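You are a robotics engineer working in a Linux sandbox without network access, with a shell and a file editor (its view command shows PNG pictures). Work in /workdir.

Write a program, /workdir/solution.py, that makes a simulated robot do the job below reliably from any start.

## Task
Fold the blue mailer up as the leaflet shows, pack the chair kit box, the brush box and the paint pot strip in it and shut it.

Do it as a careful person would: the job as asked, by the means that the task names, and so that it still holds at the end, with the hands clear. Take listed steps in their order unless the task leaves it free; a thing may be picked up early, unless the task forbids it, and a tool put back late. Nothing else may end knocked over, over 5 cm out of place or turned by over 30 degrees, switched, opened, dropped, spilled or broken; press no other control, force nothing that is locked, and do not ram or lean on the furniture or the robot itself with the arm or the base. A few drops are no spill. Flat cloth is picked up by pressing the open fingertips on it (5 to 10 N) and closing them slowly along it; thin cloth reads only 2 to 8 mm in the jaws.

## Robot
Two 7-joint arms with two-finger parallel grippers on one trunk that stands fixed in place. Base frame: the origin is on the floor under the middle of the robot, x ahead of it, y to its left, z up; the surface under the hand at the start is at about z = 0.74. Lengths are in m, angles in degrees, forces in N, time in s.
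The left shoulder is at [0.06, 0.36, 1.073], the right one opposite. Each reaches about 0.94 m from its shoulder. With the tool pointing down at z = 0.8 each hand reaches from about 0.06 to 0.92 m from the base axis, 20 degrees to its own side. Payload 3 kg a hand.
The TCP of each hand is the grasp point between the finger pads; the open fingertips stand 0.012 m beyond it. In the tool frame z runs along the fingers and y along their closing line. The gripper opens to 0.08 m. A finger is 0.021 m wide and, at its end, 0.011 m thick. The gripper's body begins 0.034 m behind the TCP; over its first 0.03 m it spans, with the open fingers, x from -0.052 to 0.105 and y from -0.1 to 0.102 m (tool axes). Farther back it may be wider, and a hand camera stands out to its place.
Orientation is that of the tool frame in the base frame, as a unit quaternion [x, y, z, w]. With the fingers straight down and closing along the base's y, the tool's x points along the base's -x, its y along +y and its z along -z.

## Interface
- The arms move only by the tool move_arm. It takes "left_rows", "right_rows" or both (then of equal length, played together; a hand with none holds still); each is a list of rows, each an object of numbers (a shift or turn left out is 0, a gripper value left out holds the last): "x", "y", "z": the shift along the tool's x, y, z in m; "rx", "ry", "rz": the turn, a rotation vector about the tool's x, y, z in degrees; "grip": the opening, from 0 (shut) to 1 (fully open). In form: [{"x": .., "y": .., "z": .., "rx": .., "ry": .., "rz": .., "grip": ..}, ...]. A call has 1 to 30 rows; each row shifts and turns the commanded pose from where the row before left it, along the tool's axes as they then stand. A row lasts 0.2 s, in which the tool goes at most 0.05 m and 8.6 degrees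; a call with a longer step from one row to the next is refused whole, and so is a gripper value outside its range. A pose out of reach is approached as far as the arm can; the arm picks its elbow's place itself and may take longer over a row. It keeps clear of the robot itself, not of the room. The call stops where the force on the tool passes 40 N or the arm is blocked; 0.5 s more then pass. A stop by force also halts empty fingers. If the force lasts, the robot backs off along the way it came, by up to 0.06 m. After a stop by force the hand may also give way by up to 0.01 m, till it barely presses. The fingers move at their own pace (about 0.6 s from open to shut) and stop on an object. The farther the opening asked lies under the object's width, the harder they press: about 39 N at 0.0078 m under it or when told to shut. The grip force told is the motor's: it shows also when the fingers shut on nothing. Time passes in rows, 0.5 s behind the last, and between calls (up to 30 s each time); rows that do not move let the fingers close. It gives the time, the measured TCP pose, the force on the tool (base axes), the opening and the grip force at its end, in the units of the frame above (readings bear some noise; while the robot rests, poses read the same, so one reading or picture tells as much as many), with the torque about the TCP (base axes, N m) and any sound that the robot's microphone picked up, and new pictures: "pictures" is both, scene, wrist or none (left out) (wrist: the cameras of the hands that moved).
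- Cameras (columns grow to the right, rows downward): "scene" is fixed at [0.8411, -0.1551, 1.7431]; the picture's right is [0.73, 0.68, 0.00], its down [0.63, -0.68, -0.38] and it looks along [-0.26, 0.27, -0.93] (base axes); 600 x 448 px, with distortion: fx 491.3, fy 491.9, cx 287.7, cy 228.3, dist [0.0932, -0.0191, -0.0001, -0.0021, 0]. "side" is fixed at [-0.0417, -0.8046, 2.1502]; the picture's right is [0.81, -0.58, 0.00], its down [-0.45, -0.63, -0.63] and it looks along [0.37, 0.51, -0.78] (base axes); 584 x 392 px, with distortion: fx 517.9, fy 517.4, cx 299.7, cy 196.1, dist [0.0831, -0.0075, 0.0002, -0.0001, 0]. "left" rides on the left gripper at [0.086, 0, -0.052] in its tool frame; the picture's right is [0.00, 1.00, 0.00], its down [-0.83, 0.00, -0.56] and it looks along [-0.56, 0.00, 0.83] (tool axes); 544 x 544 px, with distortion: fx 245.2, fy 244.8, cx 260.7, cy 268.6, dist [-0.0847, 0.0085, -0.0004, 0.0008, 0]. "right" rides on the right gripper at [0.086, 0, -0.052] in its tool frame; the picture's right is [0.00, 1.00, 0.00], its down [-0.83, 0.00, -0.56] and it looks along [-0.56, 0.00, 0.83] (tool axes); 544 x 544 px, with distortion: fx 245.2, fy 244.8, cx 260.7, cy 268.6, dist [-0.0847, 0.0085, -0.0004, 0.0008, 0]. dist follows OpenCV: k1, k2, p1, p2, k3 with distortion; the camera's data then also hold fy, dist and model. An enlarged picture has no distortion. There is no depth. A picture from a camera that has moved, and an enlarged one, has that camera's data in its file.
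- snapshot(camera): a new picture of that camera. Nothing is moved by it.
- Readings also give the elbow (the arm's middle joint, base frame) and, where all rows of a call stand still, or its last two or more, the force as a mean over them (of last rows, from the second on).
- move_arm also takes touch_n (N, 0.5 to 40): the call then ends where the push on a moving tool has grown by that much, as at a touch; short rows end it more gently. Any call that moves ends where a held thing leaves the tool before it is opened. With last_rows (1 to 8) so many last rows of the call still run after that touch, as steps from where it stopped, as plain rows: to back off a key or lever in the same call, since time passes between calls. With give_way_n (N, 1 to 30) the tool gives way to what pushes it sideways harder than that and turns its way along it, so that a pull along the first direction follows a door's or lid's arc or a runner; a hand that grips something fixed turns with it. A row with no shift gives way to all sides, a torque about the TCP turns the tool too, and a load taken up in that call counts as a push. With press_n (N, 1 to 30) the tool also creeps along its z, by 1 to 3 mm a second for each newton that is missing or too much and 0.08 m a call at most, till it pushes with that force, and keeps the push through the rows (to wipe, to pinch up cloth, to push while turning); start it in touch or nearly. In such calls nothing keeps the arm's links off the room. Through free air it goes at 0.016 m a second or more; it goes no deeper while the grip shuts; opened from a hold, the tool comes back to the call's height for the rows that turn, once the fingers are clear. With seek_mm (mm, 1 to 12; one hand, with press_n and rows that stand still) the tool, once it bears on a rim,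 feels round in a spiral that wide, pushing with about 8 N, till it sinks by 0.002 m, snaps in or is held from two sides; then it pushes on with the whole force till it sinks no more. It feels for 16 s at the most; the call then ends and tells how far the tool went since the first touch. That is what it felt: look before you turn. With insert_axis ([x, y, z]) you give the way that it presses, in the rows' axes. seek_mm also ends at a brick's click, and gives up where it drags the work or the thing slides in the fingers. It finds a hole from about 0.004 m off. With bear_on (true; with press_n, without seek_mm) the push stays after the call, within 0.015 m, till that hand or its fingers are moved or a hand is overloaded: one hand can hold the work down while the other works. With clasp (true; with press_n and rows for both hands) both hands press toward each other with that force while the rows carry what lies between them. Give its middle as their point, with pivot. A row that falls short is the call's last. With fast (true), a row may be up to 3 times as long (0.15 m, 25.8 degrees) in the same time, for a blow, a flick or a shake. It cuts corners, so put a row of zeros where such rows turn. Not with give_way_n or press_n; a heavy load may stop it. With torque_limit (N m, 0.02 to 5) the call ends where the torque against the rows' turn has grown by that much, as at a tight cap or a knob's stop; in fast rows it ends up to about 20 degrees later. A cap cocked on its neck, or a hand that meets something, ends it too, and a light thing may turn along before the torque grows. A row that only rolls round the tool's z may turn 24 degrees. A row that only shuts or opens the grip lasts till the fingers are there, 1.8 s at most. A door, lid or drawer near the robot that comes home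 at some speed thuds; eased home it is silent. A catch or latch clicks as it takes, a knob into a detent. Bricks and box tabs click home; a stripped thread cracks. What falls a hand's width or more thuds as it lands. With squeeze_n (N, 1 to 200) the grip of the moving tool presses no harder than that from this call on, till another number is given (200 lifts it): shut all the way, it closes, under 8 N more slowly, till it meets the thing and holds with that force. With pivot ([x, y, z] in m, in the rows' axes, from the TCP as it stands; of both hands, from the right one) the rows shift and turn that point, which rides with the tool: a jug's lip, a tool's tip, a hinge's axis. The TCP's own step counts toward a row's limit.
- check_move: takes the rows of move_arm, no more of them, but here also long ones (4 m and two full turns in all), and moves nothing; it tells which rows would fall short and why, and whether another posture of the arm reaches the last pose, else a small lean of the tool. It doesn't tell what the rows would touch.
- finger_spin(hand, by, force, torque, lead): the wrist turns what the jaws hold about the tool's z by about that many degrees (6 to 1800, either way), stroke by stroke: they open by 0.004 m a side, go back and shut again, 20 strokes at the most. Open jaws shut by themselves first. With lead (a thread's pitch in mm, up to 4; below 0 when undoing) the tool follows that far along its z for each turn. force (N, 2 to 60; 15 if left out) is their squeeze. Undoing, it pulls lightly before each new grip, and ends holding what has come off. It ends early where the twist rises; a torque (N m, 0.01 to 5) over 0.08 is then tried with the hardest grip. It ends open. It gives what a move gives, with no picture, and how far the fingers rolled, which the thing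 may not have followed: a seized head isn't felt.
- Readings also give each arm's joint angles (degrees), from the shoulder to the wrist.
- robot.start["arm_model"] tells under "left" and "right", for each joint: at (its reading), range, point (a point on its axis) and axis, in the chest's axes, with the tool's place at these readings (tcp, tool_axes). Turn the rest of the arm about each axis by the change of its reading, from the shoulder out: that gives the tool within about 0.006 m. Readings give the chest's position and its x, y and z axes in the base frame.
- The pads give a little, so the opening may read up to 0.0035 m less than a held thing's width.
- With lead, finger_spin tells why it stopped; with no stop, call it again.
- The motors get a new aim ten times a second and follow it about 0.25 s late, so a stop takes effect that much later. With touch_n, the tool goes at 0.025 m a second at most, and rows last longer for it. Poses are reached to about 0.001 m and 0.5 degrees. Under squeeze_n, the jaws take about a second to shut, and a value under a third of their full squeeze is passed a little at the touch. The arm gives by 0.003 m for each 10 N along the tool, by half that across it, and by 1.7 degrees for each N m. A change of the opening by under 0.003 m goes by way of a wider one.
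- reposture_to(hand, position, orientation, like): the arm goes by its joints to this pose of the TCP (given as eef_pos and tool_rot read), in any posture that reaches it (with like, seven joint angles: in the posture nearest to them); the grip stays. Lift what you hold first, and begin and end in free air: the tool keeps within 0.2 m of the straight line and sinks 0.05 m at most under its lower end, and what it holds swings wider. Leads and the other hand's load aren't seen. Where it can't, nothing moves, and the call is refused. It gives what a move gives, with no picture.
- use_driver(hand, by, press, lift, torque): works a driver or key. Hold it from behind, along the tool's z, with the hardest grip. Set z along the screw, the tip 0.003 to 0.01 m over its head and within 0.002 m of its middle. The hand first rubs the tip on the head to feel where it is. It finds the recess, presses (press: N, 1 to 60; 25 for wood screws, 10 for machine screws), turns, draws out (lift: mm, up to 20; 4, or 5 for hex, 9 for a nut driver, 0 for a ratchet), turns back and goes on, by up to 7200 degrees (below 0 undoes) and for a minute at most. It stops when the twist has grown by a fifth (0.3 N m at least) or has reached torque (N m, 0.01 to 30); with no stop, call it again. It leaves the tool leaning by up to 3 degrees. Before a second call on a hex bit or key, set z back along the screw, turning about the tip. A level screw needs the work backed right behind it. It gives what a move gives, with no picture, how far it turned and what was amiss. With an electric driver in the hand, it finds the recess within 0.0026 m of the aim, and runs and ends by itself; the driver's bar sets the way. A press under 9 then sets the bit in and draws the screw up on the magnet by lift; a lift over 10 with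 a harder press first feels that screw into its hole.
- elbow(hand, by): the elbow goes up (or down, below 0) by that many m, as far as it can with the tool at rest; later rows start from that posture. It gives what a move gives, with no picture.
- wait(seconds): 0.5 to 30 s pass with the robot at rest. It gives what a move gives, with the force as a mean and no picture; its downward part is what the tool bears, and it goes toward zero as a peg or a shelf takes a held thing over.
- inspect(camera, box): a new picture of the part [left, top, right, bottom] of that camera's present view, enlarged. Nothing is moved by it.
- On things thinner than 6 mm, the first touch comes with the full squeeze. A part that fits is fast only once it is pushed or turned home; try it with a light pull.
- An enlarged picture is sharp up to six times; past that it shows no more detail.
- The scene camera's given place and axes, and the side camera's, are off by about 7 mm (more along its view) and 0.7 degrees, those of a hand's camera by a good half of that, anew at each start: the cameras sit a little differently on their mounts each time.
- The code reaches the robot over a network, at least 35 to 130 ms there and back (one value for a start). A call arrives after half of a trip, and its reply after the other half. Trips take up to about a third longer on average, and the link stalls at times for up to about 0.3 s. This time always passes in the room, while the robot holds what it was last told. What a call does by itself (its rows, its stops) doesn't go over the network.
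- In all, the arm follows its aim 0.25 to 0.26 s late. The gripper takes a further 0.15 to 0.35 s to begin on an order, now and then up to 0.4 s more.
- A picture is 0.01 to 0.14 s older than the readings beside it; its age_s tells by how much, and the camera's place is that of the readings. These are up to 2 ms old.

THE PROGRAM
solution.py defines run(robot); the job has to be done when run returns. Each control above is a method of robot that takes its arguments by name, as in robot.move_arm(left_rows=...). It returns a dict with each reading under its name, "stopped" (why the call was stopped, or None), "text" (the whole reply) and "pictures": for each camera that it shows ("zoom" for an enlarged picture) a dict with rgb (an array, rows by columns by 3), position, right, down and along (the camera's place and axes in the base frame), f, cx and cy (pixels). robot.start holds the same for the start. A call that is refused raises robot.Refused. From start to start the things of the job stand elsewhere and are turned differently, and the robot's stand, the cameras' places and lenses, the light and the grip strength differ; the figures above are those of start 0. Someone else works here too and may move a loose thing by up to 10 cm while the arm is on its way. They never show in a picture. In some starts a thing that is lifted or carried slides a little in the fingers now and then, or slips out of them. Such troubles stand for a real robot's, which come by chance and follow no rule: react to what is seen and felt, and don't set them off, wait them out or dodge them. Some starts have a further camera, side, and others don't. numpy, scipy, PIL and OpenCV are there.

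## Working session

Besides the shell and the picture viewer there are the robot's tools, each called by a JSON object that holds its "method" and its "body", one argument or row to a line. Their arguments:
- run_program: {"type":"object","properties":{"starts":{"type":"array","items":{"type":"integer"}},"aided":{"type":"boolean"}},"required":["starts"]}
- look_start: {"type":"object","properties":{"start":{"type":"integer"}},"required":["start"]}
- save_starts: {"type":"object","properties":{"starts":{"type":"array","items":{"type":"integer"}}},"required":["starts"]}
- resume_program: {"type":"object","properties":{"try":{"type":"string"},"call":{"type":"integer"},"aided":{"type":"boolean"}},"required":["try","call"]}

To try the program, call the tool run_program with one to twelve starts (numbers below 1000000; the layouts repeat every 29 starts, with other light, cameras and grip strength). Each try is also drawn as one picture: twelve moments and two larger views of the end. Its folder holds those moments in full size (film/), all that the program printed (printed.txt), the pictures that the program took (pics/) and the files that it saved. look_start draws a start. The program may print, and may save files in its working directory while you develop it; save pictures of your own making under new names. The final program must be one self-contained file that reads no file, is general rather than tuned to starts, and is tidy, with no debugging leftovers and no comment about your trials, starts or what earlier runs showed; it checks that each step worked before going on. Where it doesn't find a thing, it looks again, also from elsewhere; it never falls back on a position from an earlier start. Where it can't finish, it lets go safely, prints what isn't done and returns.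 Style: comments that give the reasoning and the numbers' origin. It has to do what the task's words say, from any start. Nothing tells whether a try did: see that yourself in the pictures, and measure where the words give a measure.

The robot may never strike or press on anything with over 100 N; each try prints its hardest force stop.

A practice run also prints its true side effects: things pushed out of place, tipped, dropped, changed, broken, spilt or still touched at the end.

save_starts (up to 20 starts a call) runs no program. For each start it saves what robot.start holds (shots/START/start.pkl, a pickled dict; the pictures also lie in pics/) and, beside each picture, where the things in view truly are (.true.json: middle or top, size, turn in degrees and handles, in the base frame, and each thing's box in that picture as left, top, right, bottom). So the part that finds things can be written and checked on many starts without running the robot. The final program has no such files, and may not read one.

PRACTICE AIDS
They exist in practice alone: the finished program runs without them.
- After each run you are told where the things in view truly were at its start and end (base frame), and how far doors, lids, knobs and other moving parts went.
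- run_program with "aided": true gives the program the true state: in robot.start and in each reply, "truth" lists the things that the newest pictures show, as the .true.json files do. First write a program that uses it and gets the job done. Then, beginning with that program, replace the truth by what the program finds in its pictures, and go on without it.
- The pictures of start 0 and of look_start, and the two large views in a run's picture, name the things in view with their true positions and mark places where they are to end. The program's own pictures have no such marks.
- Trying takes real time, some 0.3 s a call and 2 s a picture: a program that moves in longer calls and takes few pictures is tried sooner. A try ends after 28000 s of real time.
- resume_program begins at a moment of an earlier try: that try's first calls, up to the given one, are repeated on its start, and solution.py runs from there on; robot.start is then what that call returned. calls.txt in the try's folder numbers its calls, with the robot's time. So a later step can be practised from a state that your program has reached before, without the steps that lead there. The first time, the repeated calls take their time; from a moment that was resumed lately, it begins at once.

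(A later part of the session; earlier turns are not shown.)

```bash
cd /workdir; sed -n 1,430p dev/src/e_job.py
```

```text
# ------------------------------------------------------------------------- poses at the card

def lookout(side, shift=(0, 0, 0)):
    """From here the hand's camera sees the whole box, and the hand is clear of the other one."""
    return camera_pose(np.array([side * 227.0, -66.0, 320.0]) + shift, np.array([0.0, 50.0, 115.0]))


def across(side, lean, pitch=0.0):
    """Tool axes with the closing line across a side wall and the body leaning outward."""
    return rot(X, pitch) @ rot(Y, side * lean) @ axes(-Z, -X)


def aside(side):
    """Half way between the lookout and the poses with the camera on top, so the wrist turns the near way."""
    return Pose((side * 240, -20, 230), across(side, 25))


def resting(point, R, gap=None):
    """The pose in which the lowest corner of the shut fingertips is as high as the point."""
    return tip(np.asarray(point) + Z * (FINGER_HALF * abs(R[2, 0]) + FINGER_THICK * abs(R[2, 1])), R, gap=gap)


class Pinch:
    """A grip on the front wall, near one end of it and leaning outward to make room for the other hand."""

    def __init__(self, side, x=58.0, height=57.0, lean=30.0):
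        self.side, self.x, self.height, self.lean = side, x, height, lean

    def pose(self, angle, y=-HALF_DEPTH, z=HALF_CARD):
        """The hand's pose when the wall stands at the angle over its crease at (y, z)."""
        c, s = cs(angle)
        R = rot(X, 90 - angle) @ rot(Y, self.side * self.lean) @ axes(-Z, -self.side * Y)
        return Pose((self.side * self.x, y - self.height * c, z + self.height * s), R)

    def fork(self, angle, slope, depth, below, gap):
        """Open jaws, sloping down toward the wall; the lower pad reaches depth past its edge, below it."""
        (c, s), (C, S) = cs(angle), cs(slope)
        along, off = depth - FINGER_END, gap / 2 - below
        return Pose((self.side * self.x, -HALF_DEPTH - FRONT_HEIGHT * c - HALF_CARD * s + along * C + off * S,
                     HALF_CARD + FRONT_HEIGHT * s - HALF_CARD * c - along * S + off * C), self.pose(slope).R, gap)


def level_hand(side, slope):
    """Tool axes of a hand that comes level from the side to grip a flap that rises at this slope."""
    return rot(X, slope - 90) @ leaning(outward(side), 90)


def tuck_pose(side, back, lid, tuck, stretch=0.0, least=0.0):
    """A grip on the side of the tuck flap, 48 from its crease, for these angles of the three creases."""
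    slope = back + lid + tuck
    return Pose((side * 60, *(on_lid(back, lid, LID_LENGTH) + (48 + stretch) * np.array(cs(slope)))),
                level_hand(side, max(slope, least)))


def grasp_pose(thing, y, z):
    """Jaws across the thing, y off its middle and z over the table; leaning if it lies beyond the arm's reach."""
    p = ROOM.local(thing.point((0, y, z)))
    out = p[:2] - SHOULDER[RIGHT]
    lean = np.degrees(np.arcsin(np.clip((np.linalg.norm(out) + 5 - REACH) / WRIST, 0, 0.25)))
    return Pose(p, rot((out[1], -out[0], 0), lean) @ rot(Z, (thing.yaw + 45) % 180 - 45) @ axes(-Z, Y))


def tipped(y, z, angle):
    """Where (y, z) goes when the floor panel is tipped up about its back crease."""
    c, s = cs(angle)
    return HALF_DEPTH - (HALF_DEPTH - y) * c + z * s, (HALF_DEPTH - y) * s + z * c


# ----------------------------------------------------------------------------------- the job

class Job:
    OVERHANG = 32.0      # of the front wall past the table's edge: room for a finger under it

    def __init__(self, robot):
        self.arms = Arms(robot)
        self.eyes = Eyes(self.arms)
        self.fold = dict(FLAT)       # the creases' angles as last seen or as expected
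        self.pinch = None            # the grip that holds the box now
        self.edge = self.front_at_rest = None

    @property
    def box(self):
        return self.arms.frame

    def lid_angles(self):
        return self.fold['back wall'], self.fold['lid'], self.fold['tuck flap']

    def expect(self, angles):
        self.fold.update(angles)

    def look(self, *loose, was=None):
        """Measures the box's place and the loose creases, which may also still be as they were."""
        arms = self.arms
        folds = [self.fold] + ([{**self.fold, **{name: was[name] for name in loose}}] if was and loose else [])
        for shift in ((0, 0, 0), (0, -50, 30), (0, 60, 30)):
            free = [side for side in NAME if not self.is_holder(side)]
            arms.together({side: [lookout(side, shift).opened(80)] for side in free})
            for side in free:
                arms.relax(side)
            fit = self.eyes.fit_box(free, self.box, folds, loose)
            if fit:
                arms.frame = fit[0]
                self.fold.update(fit[1])
                if self.pinch:
                    self.pinch.x = abs(arms.pose(self.pinch.side).p[0])
                return
            self.let_go()
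        raise Trouble('the box is not to be seen')

    def withdraw(self):
        """After trouble: sets down or lets go what the hands hold, and takes them away along their fingers."""
        arms = self.arms
        for side in sorted(NAME, key=self.is_holder):
            arms.catch_up(side)
            with contextlib.suppress(Trouble):
                if arms.holds_thing(side):
                    arms.go(side, arms.aimed(side).moved(z=20 - arms.aimed(side).p[2]), step=10, touch_n=5)
                    arms.grip(side, arms.gap(side) + 12)
                elif self.is_holder(side) and arms.holds_card(side):
                    self.let_go()
            with contextlib.suppress(Trouble):
                arms.grip(side, 32 if 1.5 < arms.gap(side) < 12 else None, squeeze_n=200)
                if arms.aimed(side).p[2] < 200:
                    clear = arms.aimed(side).back(70)
                    arms.go(side, clear, clear.moved(z=max(200 - clear.p[2], 0)), step=20)
        if self.pinch:
            self.pinch = None
            self.expect({'front wall': self.front_at_rest})

    def do(self, what, act, *loose):
        """Does a step as far as it goes, and then looks at the creases that it moves."""
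        was = dict(self.fold)
        try:
            act()
        except Trouble as trouble:
            print(f'Trying to {what}: {trouble}.')
            self.withdraw()
            with contextlib.suppress(Trouble):
                self.arms.together({side: [aside(side)] for side in NAME})
        self.look(*loose, was=was)

    def attempt(self, what, act, loose, done):
        for _ in range(3):
            self.do(what, act, *loose)
            if done():
                return
        raise Trouble(f'three tries to {what} have failed')

    def is_holder(self, side):
        return self.pinch is not None and self.pinch.side == side

    def folded(self, least, *creases):
        return all(self.fold[name] > least for name in creases)

    # ------------------------------------------------------------------- sliding the blank

    def blank_goal(self):
        x = self.edge - self.OVERHANG + HALF_DEPTH + FRONT_HEIGHT
        return best_place(self.eyes.clearance, [x], [-90.0], outline_points(20) @ ((1.05, 0, 0), (0, 1, 0)))[0]

    def blank_at_edge(self):
        goal = self.blank_goal()
        return abs(self.box.x - goal.x) < 7 and -10 < self.box.y - goal.y < 30 and abs(wrap(self.box.yaw + 90)) < 4

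    def carry(self, cage, frames):
        arms, blank = self.arms, self.box
        low = 1.2        # higher, a fingertip may ride up on the card; lower, it may stick to the table
        half_way = frames[len(frames) // 2].yaw
        half_way = blank.yaw + wrap(half_way - blank.yaw)
        # The fingertips stay square to the card; of the four ways, that with most travel in the wrist.
        turns = {side: 90 * round((roll - half_way) / 90) for side, roll in ((LEFT, 30), (RIGHT, 75))}

        def corner(frame, side, out, z, gap=None):       # a hand leans about the corner of its fingertips
            (place, way), square = cage[side], rot(Z, turns[side]) @ axes(-Z, Y)
            lean, _ = reach_corner(side, frame.point((*place, 0))[:2], frame.R[:2, :2] @ way)
            x, y, _ = square.T @ (*(-FINGER_THICK * way), 0)
            return tip((*(place + (out - FINGER_THICK) * way), z), rot((way[1], -way[0], 0), lean) @ square, x, y, gap)

        def both(*spots, **options):
            arms.together({side: [corner(self.box, side, *spot) for spot in spots] for side in NAME}, **options)

        self.turn_wrists({side: blank.pose(corner(blank, side, 12, 130)) for side in NAME})
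        both((12, 130, 0), (12, 40))
        if not self.eyes.blank_still_at(blank):
            return both((12, 130))
        both((12, 15))
        both((12, 5), step=8)
        both((12, low), (1, low), step=4)
        arms.together({side: [ROOM.local_pose(frame.pose(corner(frame, side, 1, low))) for frame in frames]
                       for side in NAME}, step=9, turn=2.6, frame=ROOM)
        arms.frame = frames[-1]
        both((6, 2), (10, 25), step=8)
        both((25, 130))

    def turn_wrists(self, goals):
        """Goes to downward poses by way of the wrists' middle, so that neither turns into its stop."""
        self.arms.together({side: [Pose(ROOM.local((goal.p + self.arms.aim[side].p) / 2), rot(Z, 45) @ axes(-Z, Y)),
                                   ROOM.local_pose(goal)] for side, goal in goals.items()}, frame=ROOM)

    def bring_blank(self):
        """Slides the blank to the table's edge, with its front wall toward the robot."""
        for _ in range(9):
            if self.blank_at_edge():
                return
            plan = plan_carry(self.box, self.blank_goal(), self.edge, self.eyes.clearance)
            if not plan:
                raise Trouble('no two corners of the blank are in reach')
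            try:
                self.carry(*plan)
            except Trouble as trouble:
                print(f'Sliding the blank: {trouble}.')
                self.withdraw()
            self.arms.frame = self.eyes.find_blank(self.box)
            for side in NAME:
                self.arms.relax(side)
        raise Trouble('the blank does not come to the edge')

    # ---------------------------------------------------------------------- holding the box

    def pin(self, side, x, y, azimuth):
        """Holds the flat card down at (x, y) with the shut fingers, leaning out of the other hand's way."""
        arms, R = self.arms, leaning(azimuth, 32)
        arms.go(side, resting((x, y, 110), R, gap=0), resting((x, y, 40), R))
        arms.relax(side)
        arms.go(side, resting((x, y, 8), R), step=10)
        arms.press(side, 6)
        arms.press(side, 25, bear_on=True)
        for _ in range(2):       # a leaning hand also pushes sideways, by 3.5 N for each mm it is off
            drift = arms.force(side) * (1, 1, 0)
            if np.linalg.norm(drift) > 2:
                arms.go(side, *[arms.aimed(side).moved(*drift / 3.5)] * 3, press_n=25, bear_on=True,
                        insert_axis=[float(v) for v in R.T @ -Z])

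    def lift_off(self, side, out=80.0):
        here = self.arms.aimed(side)
        self.arms.go(side, here.moved(z=20), here.moved(x=side * out, z=130), aside(side))

    def check_pinch(self, side, what):
        if not self.arms.holds_card(side):
            raise Trouble(f'the {what} is not in the jaws')

    def bear_down(self):
        self.check_pinch(self.pinch.side, 'front wall')
        self.arms.press(self.pinch.side, 5, rows=4)
        self.arms.press(self.pinch.side, 10, rows=3, bear_on=True)

    def hold(self, side):
        """Has this hand hold the box by its front wall and press it to the table."""
        if self.is_holder(side):
            return
        if self.pinch:
            self.let_go()
            self.look()
        if self.fold['front wall'] < 60:         # too low for the hand's body
            self.overfold_front()
            self.look('front wall', 'back wall')
        arms, pinch = self.arms, Pinch(side)
        pose = pinch.pose(min(self.fold['front wall'] + 2, 88))
        arms.go(side, pose.back(60).moved(z=30).opened(48), pose.back(40))
        arms.go(side, pose, step=20)
        arms.grip(side, 0)
        self.check_pinch(side, 'front wall')
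        self.pinch = pinch
        arms.go(side, pinch.pose(90))
        self.bear_down()
        self.expect({'front wall': 90})

    def let_go(self):
        if self.pinch:
            arms, side = self.arms, self.pinch.side
            arms.go(side, self.pinch.pose(max(self.front_at_rest, 64)))
            arms.grip(side, 32)
            arms.go(side, arms.aimed(side).back(70), lookout(side))
            self.pinch = None
            self.expect({'front wall': self.front_at_rest})

    def make_room(self, areas, hands=()):
        """Slides the held box to where it and these areas round it are clear, and these poses in reach."""
        arms, pinch, angle = self.arms, self.pinch, self.fold['front wall']
        areas = areas + [area(RIGHT, -135, 135, 50, 245, high=True)]        # under the lid
        areas += [area(side, 0, 228 if self.fold[part(side, 'outer wall')] < 20 else 135, -60, 60) for side in NAME]
        goal, cost = best_place(self.eyes.clearance, np.arange(self.edge + 67, 680, 6), np.arange(-102.0, -65, 6),
                                np.vstack(areas), hands)
        if cost(self.box) > cost(goal) + 25 or self.box.x < self.edge + 60:
            arms.go(pinch.side, pinch.pose(angle, z=2.5))
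            arms.frame = goal
            arms.go(pinch.side, pinch.pose(angle, z=2.5), pinch.pose(angle), step=15, turn=3)
            self.bear_down()

    def tuck_approach(self, side):
        """The poses that lead to the grip on the tuck flap."""
        grip = tuck_pose(side, *self.lid_angles(), least=60 if self.fold['lid'] < -20 else 0)     # clear of the table
        return [grip.moved(x=side * 100, y=-30, z=90).opened(80), grip.moved(x=side * 55, z=8), grip]

    def room_for_tuck(self, side, *areas):
        poses = self.tuck_approach(side)
        y = poses[-1].p[1]
        self.make_room([area(side, 90, 190, y - 100, y + 70), area(side, 90, 330, y - 60, y + 30), *areas],
                       [(side, pose) for pose in poses])

    def take_tuck(self, side):
        self.arms.go(side, aside(side), *self.tuck_approach(side), step=30)
        self.arms.grip(side, 0)
        self.check_pinch(side, 'tuck flap')

    def swing(self, side, *keys, count=8):
        """Leads the held tuck flap through these (back wall, lid, tuck, stretch)."""
        self.arms.go(side, *[tuck_pose(side, *key) for key in between(keys, count)], step=15)

    def drop_tuck(self, side):
        self.arms.grip(side, 64)
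        here = self.arms.aimed(side)
        self.arms.go(side, here.back(100), here.back(140).moved(z=80), aside(side))

    # ------------------------------------------------------------------------ front and back

    def raise_walls(self):
        """Forks the front wall up at the table's edge, then turns the floor over onto the pinned lid."""
        arms, pinch = self.arms, Pinch(RIGHT, x=62.0, height=57.5, lean=0.0)
        start, slope, end = self.fold['front wall'], 48.0, 56.0
        arms.go(LEFT, aside(LEFT))
        self.pin(LEFT, -45, 5, 150)
        fork = pinch.fork(start, slope, 22, 4, 48)
        arms.go(RIGHT, fork.moved(y=-21, z=110).opened(48), fork.moved(y=-21), step=30)
        arms.go(RIGHT, fork, step=8)
        arms.go(RIGHT, *[pinch.fork(*key, 0, 48) for key in between([(start, slope, 22), (end, end, 20)], 11)],
                *[pinch.fork(end, end, 20, 0, gap) for gap in (38, 28, 18, 10, 3)])
        arms.grip(RIGHT, 0)
        self.expect({'front wall': 28})
        self.check_pinch(RIGHT, 'front wall')
        arms.go(LEFT, arms.aimed(LEFT).moved(z=20), arms.aimed(LEFT).moved(z=60))
        if self.box.x > 540:     # on a far table the lid is only in reach while the floor overhangs
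            held = arms.aimed(RIGHT)
            arms.frame = Frame(max(self.box.x - 100, 535), self.box.y, self.box.yaw)
            arms.go(RIGHT, held, step=12)
        self.pin(LEFT, -62, 200, 150)

        def page(angle):     # the floor turned up about its back crease, the hand nearly as it was
            return pinch.pose(end + angle / 21, *tipped(-HALF_DEPTH - 0.5, HALF_CARD, angle))

        # Turned by 128, the back wall stays at about 50 once the floor lies flat again.
        arms.go(RIGHT, *map(page, np.linspace(5, 128, 22)), *map(page, np.linspace(123, 60, 10)))
        self.check_pinch(RIGHT, 'front wall')
        self.lift_off(LEFT)
        box = self.box
        arms.frame = Frame(max(box.x + 15, self.edge + 75), box.y, box.yaw)
        arms.go(RIGHT, pinch.pose(80, z=6), step=8, turn=3)
        arms.press(RIGHT, 5, rows=10)
        pinch.height = (arms.pose(RIGHT).p[2] - HALF_CARD) / cs(80)[1]      # the wall slips a little in the jaws
        arms.go(RIGHT, pinch.pose(80))
        self.pinch, self.front_at_rest = pinch, 45.0
        self.expect({'front wall': 80, 'back wall': 51})
        self.bear_down()
        self.room_for_tuck(LEFT)

    def crease_lid(self):
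        """With the tuck flap for a handle, folds the back wall far in, the lid back and the tuck in.

        The lid then hangs back, out of the hands' way, and its weight no longer opens the back wall.
        """
        self.hold(RIGHT)
        self.take_tuck(LEFT)
        back, lid, tuck = self.lid_angles()
        # Wall and lid are one straight strut.  It kinks the right way if it is pushed together while the
        # wall is still near its rest and the tuck is bent backward: to 22 over level, the wrist's limit.
        kink = [(back + 2, 0, 20 - back, 2), (back + 19, -33, 36 - back, 0)] if lid > -20 else []
        self.swing(LEFT, (back, lid, tuck, 0), *kink, count=6)
        self.swing(LEFT, (back + 19, -33, 36 - back, 0), (99, -50, -10, 0), count=8)
        self.swing(LEFT, (99, -50, -10, 0), (138, -100, 40, 0), count=14)
        self.swing(LEFT, (138, -100, 40, 0), (112, -95, 88, 0), (70, -45, 48, 0))
        self.check_pinch(LEFT, 'tuck flap')
        self.drop_tuck(LEFT)
        self.expect({'back wall': 62, 'lid': -47, 'tuck flap': 42})

    def overfold_front(self):
        """Presses the front wall down to about 148, from where it springs back to nearly upright."""
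        arms, R = self.arms, across(RIGHT, 12)
        arms.go(LEFT, aside(LEFT))
        self.pin(LEFT, -140, -10, 180)
        self.let_go()

        def on_wall(angle):
            c, s = cs(angle)
            return tip((42, -HALF_DEPTH - 54 * c - HALF_CARD * s, HALF_CARD + 54 * s - HALF_CARD * c), R, x=-FINGER_HALF)

        c, s = cs(min(self.fold['front wall'], 48))
        under = tip((42, -HALF_DEPTH - FRONT_HEIGHT * c - 30, FRONT_HEIGHT * s - 13), R)
        arms.go(RIGHT, under.moved(z=75).opened(0), under)
        arms.go(RIGHT, on_wall(90), *map(on_wall, np.linspace(97, 138, 7)), step=10)
        arms.press(RIGHT, 8, 16, 24, way=unit((0, 0.3, -0.95)))
        arms.go(RIGHT, *map(on_wall, np.linspace(135, 90, 7)), tip((42, -85, 50), R), tip((42, -85, 110), R), step=15)
        arms.go(RIGHT, lookout(RIGHT))
        self.lift_off(LEFT)
        self.front_at_rest = 83.0
        self.expect({'front wall': 83})

    # ---------------------------------------------------------------------------- side walls

    def fold_ear(self, side, end):
        """One finger of the open jaws sweeps the ear round to 171; it springs back to about 85."""
        wall = self.fold[END[end] + ' wall']
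        yields = wall < 75       # a back wall that no side holds yet gives way to the push
        # Through the ear, the finger first drags such a wall upright and later pushes it back.
        turns, walls = ((0, 15, 70, 110, 171), (wall, 80, 84, 68, wall - 16)) if yields else ((90, 171), (wall + 2, wall))
        R, gap = across(side, 20, 10 if end == BACK and not yields else 0), 44

        def finger(x, y, z):
            return tip((side * x, end * y, z), R, y=side * (gap + FINGER_THICK) / 2)

        def on_ear(angle):       # 33 from the ear's crease and 28 up the wall
            (c, s), (C, S) = cs(angle), cs(np.interp(angle, turns, walls))
            up, inward = np.interp(angle, (50, 95), (57, 28)), 33 * s - HALF_CARD * c
            normal = unit((s, c * S))
            off = normal * (abs(normal) @ (FINGER_THICK / 2, FINGER_HALF))
            # An ear that leans over the finger bears on it with its top edge, and would wedge under
            # the flare of the shank; so until the ear is upright the fingertip keeps near that edge.
            z = HALF_CARD + np.interp(angle, (70, 100), (57 - 16 / S, 28)) * S + inward * C
            return finger(EAR_CREASE + 33 * c + HALF_CARD * s + off[0], HALF_DEPTH + up * C - inward * S + off[1],
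                          max(np.interp(angle, (110, 140), (37, 28 if yields else 37)), z))

        arms, y = self.arms, HALF_DEPTH + 64 * cs(walls[0])[0] + 26
        arms.go(side, finger(165, y, 130).opened(gap), finger(165, y, 42))
        arms.go(side, finger(120, y, 42), on_ear(0), step=12)
        arms.go(side, *map(on_ear, np.linspace(10, 171, 17)), *map(on_ear, np.arange(156, 60, -15)),
                on_ear(66).moved(z=55), step=25)
        self.expect({ear(side, end): 85})

    def fold_ears(self, side):
        self.hold(-side)
```

```bash
cd /workdir; sed -n 431,829p dev/src/e_job.py
```

```text
        self.make_room([area(side, 90, 230, -110, 150)])
        for end in (BACK, FRONT):
            if not self.folded(70, ear(side, end)):
                self.fold_ear(side, end)
        self.arms.go(side, self.arms.aimed(side).moved(x=side * 40, z=80))

    def raise_side(self, side):
        """Tips the box up so that a finger gets under the side wall, and creases the wall upright."""
        self.hold(-side)
        self.make_room([area(side, 90, 305, -90, 40)])
        arms, pinch, R = self.arms, self.pinch, leaning(outward(side), 50)
        rigid = self.fold[part(-side, 'inner wall')] > 60        # the front wall is locked to the floor
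        tilt = 26.0 if rigid else 30.0

        def finger(x, y, z):
            return tip((side * x, y, z), R, x=FINGER_HALF)

        def under(angle, tilt, radius=108.0):
            c, s = cs(angle)
            y, z = tipped(np.interp(angle, (30, 70), (-27, -1)), radius * s, tilt)
            return finger(HALF_WIDTH + radius * c, y - 11, z)

        def holder(tilt):
            return pinch.pose(90 + rigid * tilt, *tipped(-HALF_DEPTH, 1.0, tilt))

        entry = finger(202, tipped(-27, 0, tilt)[0] - 11, 19)
        arms.go(side, aside(side), entry.back(100).moved(z=30).opened(0), entry.back(60))
        arms.go(-side, *map(holder, np.linspace(0, tilt, 8)))
        arms.go(side, entry, under(0, tilt, 112), *[under(a, tilt) for a in np.linspace(5, 30, 6)], step=12)
        keys = between([(30, tilt), (55, 0)], 8)
        arms.together({side: [under(*key) for key in keys], -side: [holder(t) for _, t in keys]})
        self.bear_down()
        arms.go(side, *[under(a, 0, 104) for a in np.linspace(61, 97, 7)])
        arms.go(side, finger(60, -12, 94), finger(50, -12, 80), step=8)      # on over the top, creasing that too
        arms.go(side, finger(70, -12, 105), finger(130, -12, 112), finger(190, -12, 110), finger(210, -12, 150), step=20)
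        arms.go(side, aside(side))
        self.expect(dict(zip(side_wall(side), (45, 38, 10))))

    def roll_side(self, side):
        """Straddles the raised wall with the open jaws, so that the palm rolls its upper half down inside."""
        arms = self.arms

        def straddle(x, z, lean, gap):       # (x, z) is the end of the outer pad
            return tip((side * x, -4, z), across(side, lean), y=-side * gap / 2, gap=gap)

        # The inner finger sticks to the card, so it first swings on an arc about the wall's foot.
        arc = [(215, 52, 45, 56), (182, 56, 45, 56), (155, 67, 45, 56), (125, 69, 45, 56), (100, 63, 45, 55), (90, 52, 45, 54)]
        down = [arc[-1], (90, 52, 35, 50), (90, 50, 25, 44), (90, 45, 15, 38), (90.5, 36, 4, 36), (91, 29, 0, 33)]
        arms.go(side, straddle(225, 140, 45, 56), straddle(*arc[0]), *[straddle(*key) for key in between(arc, 4)])
        self.let_go()        # the jaws hold the box from here on, and the wrists would meet
        arms.go(side, *[straddle(*key) for key in between(down, 4)])
        arms.press(side, 6, 15)
        # Eased off by 4, the jaws bring the tab over its slot; loosely shut, they let the palm push it home.
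        z = arms.pose(side).p[2] - FINGER_END + 4
        shut = straddle(90.2, z, 0, 9.6).opened(0)
        arms.heard = ''
        for gap in (27, 21, 15, 10):
            arms.go(side, *[straddle(90.2, z, 0, gap)] * 3)
        arms.go(side, shut, shut, shut)
        arms.go(side, shut, shut, shut, squeeze_n=5)
        arms.press(side, 6, 15, 28)
        arms.grip(side, 28, squeeze_n=200)
        arms.go(side, straddle(99, 110, 0, 28), straddle(130, 170, 0, 28))
        self.expect({name: 90 for name in (*side_wall(side), ear(side, FRONT), ear(side, BACK))})
        self.expect({'back wall': max(self.fold['back wall'], 84)})

    def lock_first_side(self, side):
        """The wall top only comes down over upright ears, so the other hand holds the back wall up."""
        self.hold(-side)
        self.room_for_tuck(-side, area(side, 90, 240, -50, 30))
        self.let_go()
        self.look('back wall', 'lid', 'tuck flap')
        self.take_tuck(-side)
        back, lid, tuck = self.lid_angles()
        # Folded to 80, the tuck's spring keeps the free floor panel down on the table; yet it slides a little.
        self.swing(-side, (back, lid, max(tuck, 60 - back - lid), 0), (back + 4, lid, 80, 0), (97, -35, 80, 0))
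        self.expect({'back wall': 90, 'lid': -30, 'tuck flap': 82})
        self.arms.go(side, lookout(side))
        for _ in range(3):
            fit = self.eyes.fit_box([side], self.box, [self.fold], ('back wall', 'lid', 'tuck flap'))
            if not fit:
                raise Trouble('the held box is not to be seen')
            self.arms.frame = fit[0]
            if fit[1]['back wall'] > 86:
                break
            self.arms.go(-side, tuck_pose(-side, 97, -35, 80), step=8)
        self.roll_side(side)
        self.swing(-side, (97, -35, 80, 0), (86, -42, 45, 0))
        self.drop_tuck(-side)
        self.expect({'back wall': 88, 'lid': -49, 'tuck flap': 46})

    def lock_second_side(self, side):
        self.hold(-side)
        self.make_room([area(side, 90, 240, -40, 30)])
        self.roll_side(side)

    def build_side(self, side, lock):
        ears, wall = (ear(side, BACK), ear(side, FRONT)), side_wall(side)
        self.attempt(f'fold the {NAME[side]} ears in', lambda: self.fold_ears(side), ('back wall', *ears),
                     lambda: self.folded(70, *ears))
        self.attempt(f'raise the {NAME[side]} wall', lambda: self.raise_side(side), wall, lambda: self.folded(30, wall[0]))
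        try:
            self.attempt(f'lock the {NAME[side]} wall', lambda: lock(side), ('back wall', 'lid', *wall),
                         lambda: self.folded(80, wall[0]) and 'click' in self.arms.heard)
        except Trouble:          # a wall that stays upright by itself is locked, even if no click was heard
            if not self.folded(80, wall[0]):
                raise
        self.expect({name: 90 for name in wall})

    # --------------------------------------------------------------------------------- the lid

    def fold_wing(self, side):
        """Pinches the wing round to 66, then pushes it flat on the lid; it springs back to about 94."""
        self.hold(-side)
        self.make_room([area(side, 90, 220, 50, 200, high=True)])
        arms, (back, lid, _) = self.arms, self.lid_angles()
        slope = max(back + lid + 8, 30)

        def at(slope, out, off, turn, gap, finger=False):
            normal = np.cross(X, (0, *cs(slope)))
            c, s = cs(turn)
            closing = side * normal * c - X * s
            R = axes(np.cross(-Y, closing), closing)
            p = (side * (WING_CREASE + out), *on_lid(back + 3, slope - back - 3, 57, off))
            return tip(p, R, y=-side * gap / 2, gap=gap) if finger else Pose(p, R, gap)

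        def pinching(angle, turn, gap):
            return at(slope, *(50 * np.array(cs(angle))), turn, gap)

        def pushing(slope, out, off, share):     # the lid gives way under the push, to 22 below level
            return at(slope - (slope + 22) * share, out, off, 66, 24, finger=True)

        push = [(19, 41, 0), (4, 44, 0), (-10, 43, 0.05), (-23, 39, 0.18), (-35, 33, 0.36), (-46, 25, 0.55),
                (-54, 16, 0.75), (-57, 6, 1)]
        arms.go(side, at(slope, 110, 70, 60, 70), at(slope, 85, 25, 38, 70), pinching(0, 38, 70), step=30)
        arms.go(side, *[pinching(*key) for key in between([(0, 38, 70), (38, 38, 8)], 10)],
                *[pinching(a, a, 8) for a in np.linspace(44, 66, 5)])
        arms.go(side, *[pushing(slope, *key) for key in push[:3]], step=5)
        arms.go(side, *[pushing(slope, *key) for key in push[3:]], step=8, turn=4)
        arms.go(side, *[pushing(slope - 8, *key) for key in push[-2:0:-1]], step=12)
        arms.go(side, *[pushing(slope, *key, 0) for key in ((10, 50), (20, 85), (90, 110))], step=20)
        self.expect({part(side, 'lid wing'): 94, 'lid': -63})

    def pin_side(self, side):
        """Lays a nearly level hand on a side wall's top, where the lid passes it."""
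        arms, R = self.arms, leaning(outward(side), 86)

        def at(x, z):
            return tip((side * x, -34, z), R, x=-FINGER_HALF)

        arms.go(side, aside(side), at(155, 120).opened(0), at(85.5, 95))
        arms.go(side, at(85.5, 74), step=10)
        arms.press(side, 6)
        arms.press(side, 22, bear_on=True)

    def shut(self):
        """Lifts the lid from behind, then lowers it with the open jaws astride the tuck's crease.

        One finger bears on the lid and the other bends the tuck in, so its edge passes the front wall.
        """
        arms, side, gap = self.arms, LEFT, 62.0
        back, lid, _ = self.lid_angles()
        back, slope = min(back, 86), min(back + lid + 11, 105)
        self.pin_side(-side)

        def hand(yz, roll, gap, x=50.0):
            return tip((side * x, *yz), level_hand(side, roll - 90), gap=gap)

        def behind(slope, roll, off=-15.0, x=50.0):
            return hand(on_lid(86, slope - 86, 76, off), roll, 0, x)

        def astride(opening, from_crease, roll, gap=gap):    # placed by where the back finger meets the lid
            c, s = cs(roll)
            spot = on_lid(back, 180 - back - opening, LID_LENGTH - from_crease, -HALF_CARD)
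            return hand(spot + (gap / 2 * c + FINGER_HALF * s, gap / 2 * s - FINGER_HALF * c), roll, gap)

        def bending(opening, tuck, down_tuck):       # the front finger meets the tuck that far from its crease
            corner = HALF_CARD * np.tan(np.radians(tuck / 2))
            c, s = cs(tuck)
            skew = np.degrees(np.arcsin((down_tuck + corner) * s / gap))
            return astride(opening, gap * cs(skew)[0] - (down_tuck + corner) * c - corner, 180 - opening + skew)

        arms.go(side, aside(side), behind(min(slope + 40, 105), 180, x=190), behind(slope, 180, -36, x=130),
                behind(slope, 180, -36), step=30)
        arms.go(side, *[behind(*key) for key in [(slope, 175)] + between([(slope, 175), (105, 120)], 7)], step=12)
        arms.go(side, *[astride(75, 20, 122, g) for g in np.linspace(0, gap, 6)])
        # The tuck is bent no further than its way in needs: its spring against the wall keeps the lid shut.
        keys = [(72, 40, 50), (62, 62, 50), (54, 82, 49), (46, 98, 47), (38, 107, 45), (32, 107, 42), (26, 105, 33),
                (21, 103, 24)]
        arms.go(side, *[bending(*key) for key in between(keys[:6], 5)])
        for key in between(keys[5:], 2):
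            arms.go(side, bending(*key), step=3)
            if arms.force(side)[2] > 12:
                raise Trouble('the tuck has come down on something')
        here = arms.aimed(side).moved(y=-9)
        arms.go(side, here.opened(80), here, here, here.moved(z=50), here.back(100).moved(z=100), aside(side))
        self.lift_off(-side, 100)
        self.expect({'back wall': 88, 'lid': 72, 'tuck flap': 103, 'front wall': 85})

    def press_lid(self):
        """Presses the tucked lid down to level, and feels whether it stays there."""
        arms, R = self.arms, across(LEFT, 10)

        def at(opening):
            return resting((0, *on_lid(88, 92 - opening, 84, -HALF_CARD)), R)

        arms.go(LEFT, at(32).moved(z=50).opened(0), at(32))
        arms.go(LEFT, *map(at, np.linspace(28, -1.5, 10)), touch_n=20)
        arms.go(LEFT, at(22), step=10)
        arms.go(LEFT, *map(at, np.linspace(21, -1.5, 18)), touch_n=1.5)
        height = arms.pose(LEFT).p[2] - at(0).p[2]
        arms.go(LEFT, at(0).moved(z=100))
        self.expect({'back wall': 90, 'lid': 90 - height / 1.5, 'tuck flap': 88})
        return height < 4

    def close(self):
        for _ in range(3):
            if not self.folded(55, 'lid'):
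                self.attempt('tuck the lid in', self.shut, ('lid', 'tuck flap'), lambda: self.folded(55, 'lid'))
            try:
                level = self.press_lid()
            except Trouble as trouble:
                print(f'Pressing the lid: {trouble}.')
                self.withdraw()
                level = False
            self.look('lid', 'tuck flap')
            if level and self.folded(70, 'lid'):
                return
        raise Trouble('the lid does not stay down')

    # --------------------------------------------------------------------------------- packing

    def search(self, name):
        """Looks for the thing on the board, and then from elsewhere and farther round."""
        board, box = ROOM.local(self.eyes.board.origin), ROOM.local(self.box.point((130, -60, 0)))
        for target, azimuth, within in ((board, -150, 210), (board, -80, 300), ((board + box) / 2, -170, 300), (box, -120, 300)):
            self.arms.go(RIGHT, viewpoint(RIGHT, target, azimuth, 110, 290).opened(80), frame=ROOM)
            self.arms.relax(RIGHT)
            thing = self.eyes.find_thing(self.eyes.shoot([RIGHT]), name, target[:2], within, THING_HEIGHT + BOARD_HEIGHT / 2)
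            if thing and (abs(self.box.local(thing.origin)[:2]) > (HALF_WIDTH, HALF_DEPTH)).any():
                return thing
        raise Trouble(f'the {name} is not to be seen')

    def close_in(self, name, thing):
        """Hovers over the thing till it lies where it was last seen: someone may move it while the hand comes.

        Gives its frame and the room on either side of it.
        """
        arms, eyes, others = self.arms, self.eyes, {}
        for height in (95, 50, 50, 50, 50):
            top = eyes.top_at(thing)
            above = grasp_pose(thing, 0, top + height)
            arms.go(RIGHT, above.moved(z=max(arms.aimed(RIGHT).p[2] - above.p[2], 0) / 2).opened(80), above, frame=ROOM)
            views, last = eyes.shoot([RIGHT]), thing
            thing = eyes.find_thing(views, name, last.origin[:2], 120, top)
            if not thing:
                raise Trouble(f'the {name} has gone out of sight')
            for other in list(THINGS)[list(THINGS).index(name) + 1:]:
                others[other] = eyes.find_thing(views, other, thing.origin[:2], 120, top) or others.get(other)
            if height < 95 and np.linalg.norm(thing.origin - last.origin) < 6 and eyes.top_at(thing) == top:
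                break
        room = {}
        for way in (-1, 1):
            room[way] = 80.0
            for other, frame in others.items():
                half = np.array(THINGS[other]) / 2
                corners = [(x, y, 0) for x, y in rectangle(-half[0], half[0], -half[1], half[1])]
                for x, y, _ in thing.local(frame.point(between(corners + corners[:1], 20))) if frame else []:
                    if abs(x) < FINGER_HALF + 6 and way * y > 0:
                        room[way] = min(room[way], way * y - THINGS[name][1] / 2)
        return thing, room

    def pick(self, name):
        """Grips the thing across its middle; gives the pose of that grip and the TCP's height over the thing's foot."""
        arms, width = self.arms, THINGS[name][1]
        thing, room = self.close_in(name, self.search(name))
        top = self.eyes.top_at(thing)
        tight = min(room, key=room.get)
        if room[tight] < FINGER_THICK + 2:       # no room for a finger: the shut fingertips drag it aside
            arms.go(RIGHT, grasp_pose(thing, 0, top + 30).opened(0), grasp_pose(thing, 0, top + 16), frame=ROOM)
            arms.press(RIGHT, 6)
            z = arms.aimed(RIGHT).p[2]
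            arms.go(RIGHT, grasp_pose(thing, -tight * 20, z), grasp_pose(thing, -tight * 20, z + 40), step=5, frame=ROOM)
            raise Trouble(f'the {name} lay too near to another thing')
        play = {way: min((room[way] - FINGER_THICK) / 2, 9) for way in room}
        grasp = grasp_pose(thing, (play[1] - play[-1]) / 2, top + 3)
        arms.go(RIGHT, *[grasp.moved(z=22).opened(width + play[1] + play[-1])] * 2, frame=ROOM)
        arms.go(RIGHT, grasp, step=10, touch_n=8, frame=ROOM)
        height = arms.pose(RIGHT).p[2] - top
        if height > FINGER_END - 4:
            raise Trouble('a finger came down on something')
        arms.grip(RIGHT, 0)
        if abs(arms.gap(RIGHT) - width + 2) > 5:
            raise Trouble(f'the {name} is not in the jaws')
        arms.go(RIGHT, grasp.moved(z=30), grasp.moved(z=115 - grasp.p[2]), step=15, frame=ROOM)
        return grasp, height + THING_HEIGHT

    def put_in(self, name, floor, grasp, height):
        """Carries the gripped thing round the lid's wing and lowers it in the box, onto what is that high."""
        arms, eyes, R = self.arms, self.eyes, axes(-Z, -Y) @ axes(-Z, grasp.R[:, 1]).T @ grasp.R
        arms.go(RIGHT, Pose((230, -25, 115), R), step=25)
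        if not arms.holds_thing(RIGHT):
            raise Trouble(f'the {name} has slipped out')
        # It may have slid along the pads, and the box may have been moved.
        hand = arms.measured(RIGHT).p
        held = eyes.find_thing(eyes.shoot([RIGHT]), name, hand[:2], 24, hand[2] - TABLE - height + THING_HEIGHT, 0.2)
        slid = (held.origin - hand) @ self.box.R[:, 0] if held else 0.0
        fit = eyes.fit_box([LEFT], self.box, [self.fold], ())
        if fit and np.linalg.norm(fit[0].origin - self.box.origin) > 7:
            arms.frame = fit[0]
        x = -slid if abs(slid) > 3 else 0.0
        arms.go(RIGHT, Pose((x, -25, 115), R), Pose((x, 2, 115), R), step=25)
        if not arms.holds_thing(RIGHT):
            raise Trouble(f'the {name} has slipped out')
        # Under 46, the hand's body would meet the lid.
        arms.go(RIGHT, Pose((x, 2, max(46, floor + height + 1)), R), step=10, touch_n=8)
        if arms.pose(RIGHT).p[2] > 70 + height - 4:
            raise Trouble(f'the {name} has come down on a wall')
        arms.grip(RIGHT, THINGS[name][1] + 10)
        arms.go(RIGHT, Pose((x, 2, 115), R), step=20)

    def is_packed(self, name, floor):
        """Whether the thing lies in the box, clear of where the lid's wings come down."""
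        self.arms.go(RIGHT, Pose((0, -20, 200), axes(-Z, -Y), 80), step=30)
        thing = self.eyes.find_thing(self.eyes.shoot([RIGHT]), name, self.box.origin[:2], 45, floor + THING_HEIGHT)
        return bool(thing) and (abs(self.box.local(thing.origin)[:2]) < (30, 42)).all()

    def pack(self, name):
        arms, floor = self.arms, 2 * HALF_CARD + THING_HEIGHT * list(THINGS).index(name)
        for _ in range(5):
            grasp = None
            try:
                grasp, height = self.pick(name)
                self.put_in(name, floor, grasp, height)
            except Trouble as trouble:
                print(f'Packing: {trouble}.')
                if grasp and arms.holds_thing(RIGHT):        # back to where it came from
                    arms.go(RIGHT, arms.aimed(RIGHT).moved(z=200 - arms.aimed(RIGHT).p[2]), step=20)
                    arms.go(RIGHT, grasp.moved(z=170), grasp.moved(z=20), step=20, frame=ROOM)
                self.withdraw()
            if self.is_packed(name, floor):
                return
        raise Trouble(f'5 tries to pack the {name} have failed')

    def get_ready_to_pack(self):
        self.hold(LEFT)
        self.make_room([area(LEFT, 90, 300, 0, 240), area(RIGHT, 90, 165, -60, 220), area(RIGHT, 90, 300, -90, 75, high=True)],
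                       [(RIGHT, Pose((0, 0, 46), axes(-Z, Y)))])
        self.let_go()

    # ------------------------------------------------------------------------------ the whole

    def start(self):
        self.edge, self.arms.frame = self.eyes.survey()
        for _ in range(4):
            self.bring_blank()
            self.do('raise the front and back walls', self.raise_walls, 'front wall', 'back wall')
            if self.folded(35, 'back wall'):
                return
            self.let_go()
        raise Trouble('the back wall does not come up')

    def set_walls(self):
        self.attempt('crease the lid', self.crease_lid, SPINE[1:],
                     lambda: self.folded(50, 'back wall') and self.fold['lid'] < -30 and self.folded(25, 'tuck flap'))
        self.attempt('fold the front wall', self.overfold_front, SPINE[:2], lambda: self.folded(74, 'front wall'))

    def fold_wings(self):
        for side in (LEFT, RIGHT):
            wing = part(side, 'lid wing')
            self.attempt(f'fold the {wing}', lambda: self.fold_wing(side), ('lid', wing), lambda: self.folded(80, wing))

    def pack_all(self):
        self.attempt('make room for packing', self.get_ready_to_pack, (), lambda: not self.pinch)
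        self.arms.go(LEFT, lookout(LEFT, (-110, 0, 0)))
        for name in THINGS:
            self.pack(name)
        self.look()

    def work(self):
        steps = [('raising the front and back walls', self.start),
                 ('setting them upright', self.set_walls),
                 ('the right ears and side wall', lambda: self.build_side(RIGHT, self.lock_first_side)),
                 ('the left ears and side wall', lambda: self.build_side(LEFT, self.lock_second_side)),
                 ("the lid's wings", self.fold_wings),
                 ('packing the three things', self.pack_all),
                 ('shutting the lid', self.close)]
        for k, (_, step) in enumerate(steps):
            try:
                step()
            except Trouble as trouble:
                self.withdraw()
                print(f'Stopped, as {trouble}.  Not done: ' + '; '.join(what for what, _ in steps[k:]) + '.')
                return
        print('The mailer is folded, packed and shut.')


def run(robot):
    Job(robot).work()
```

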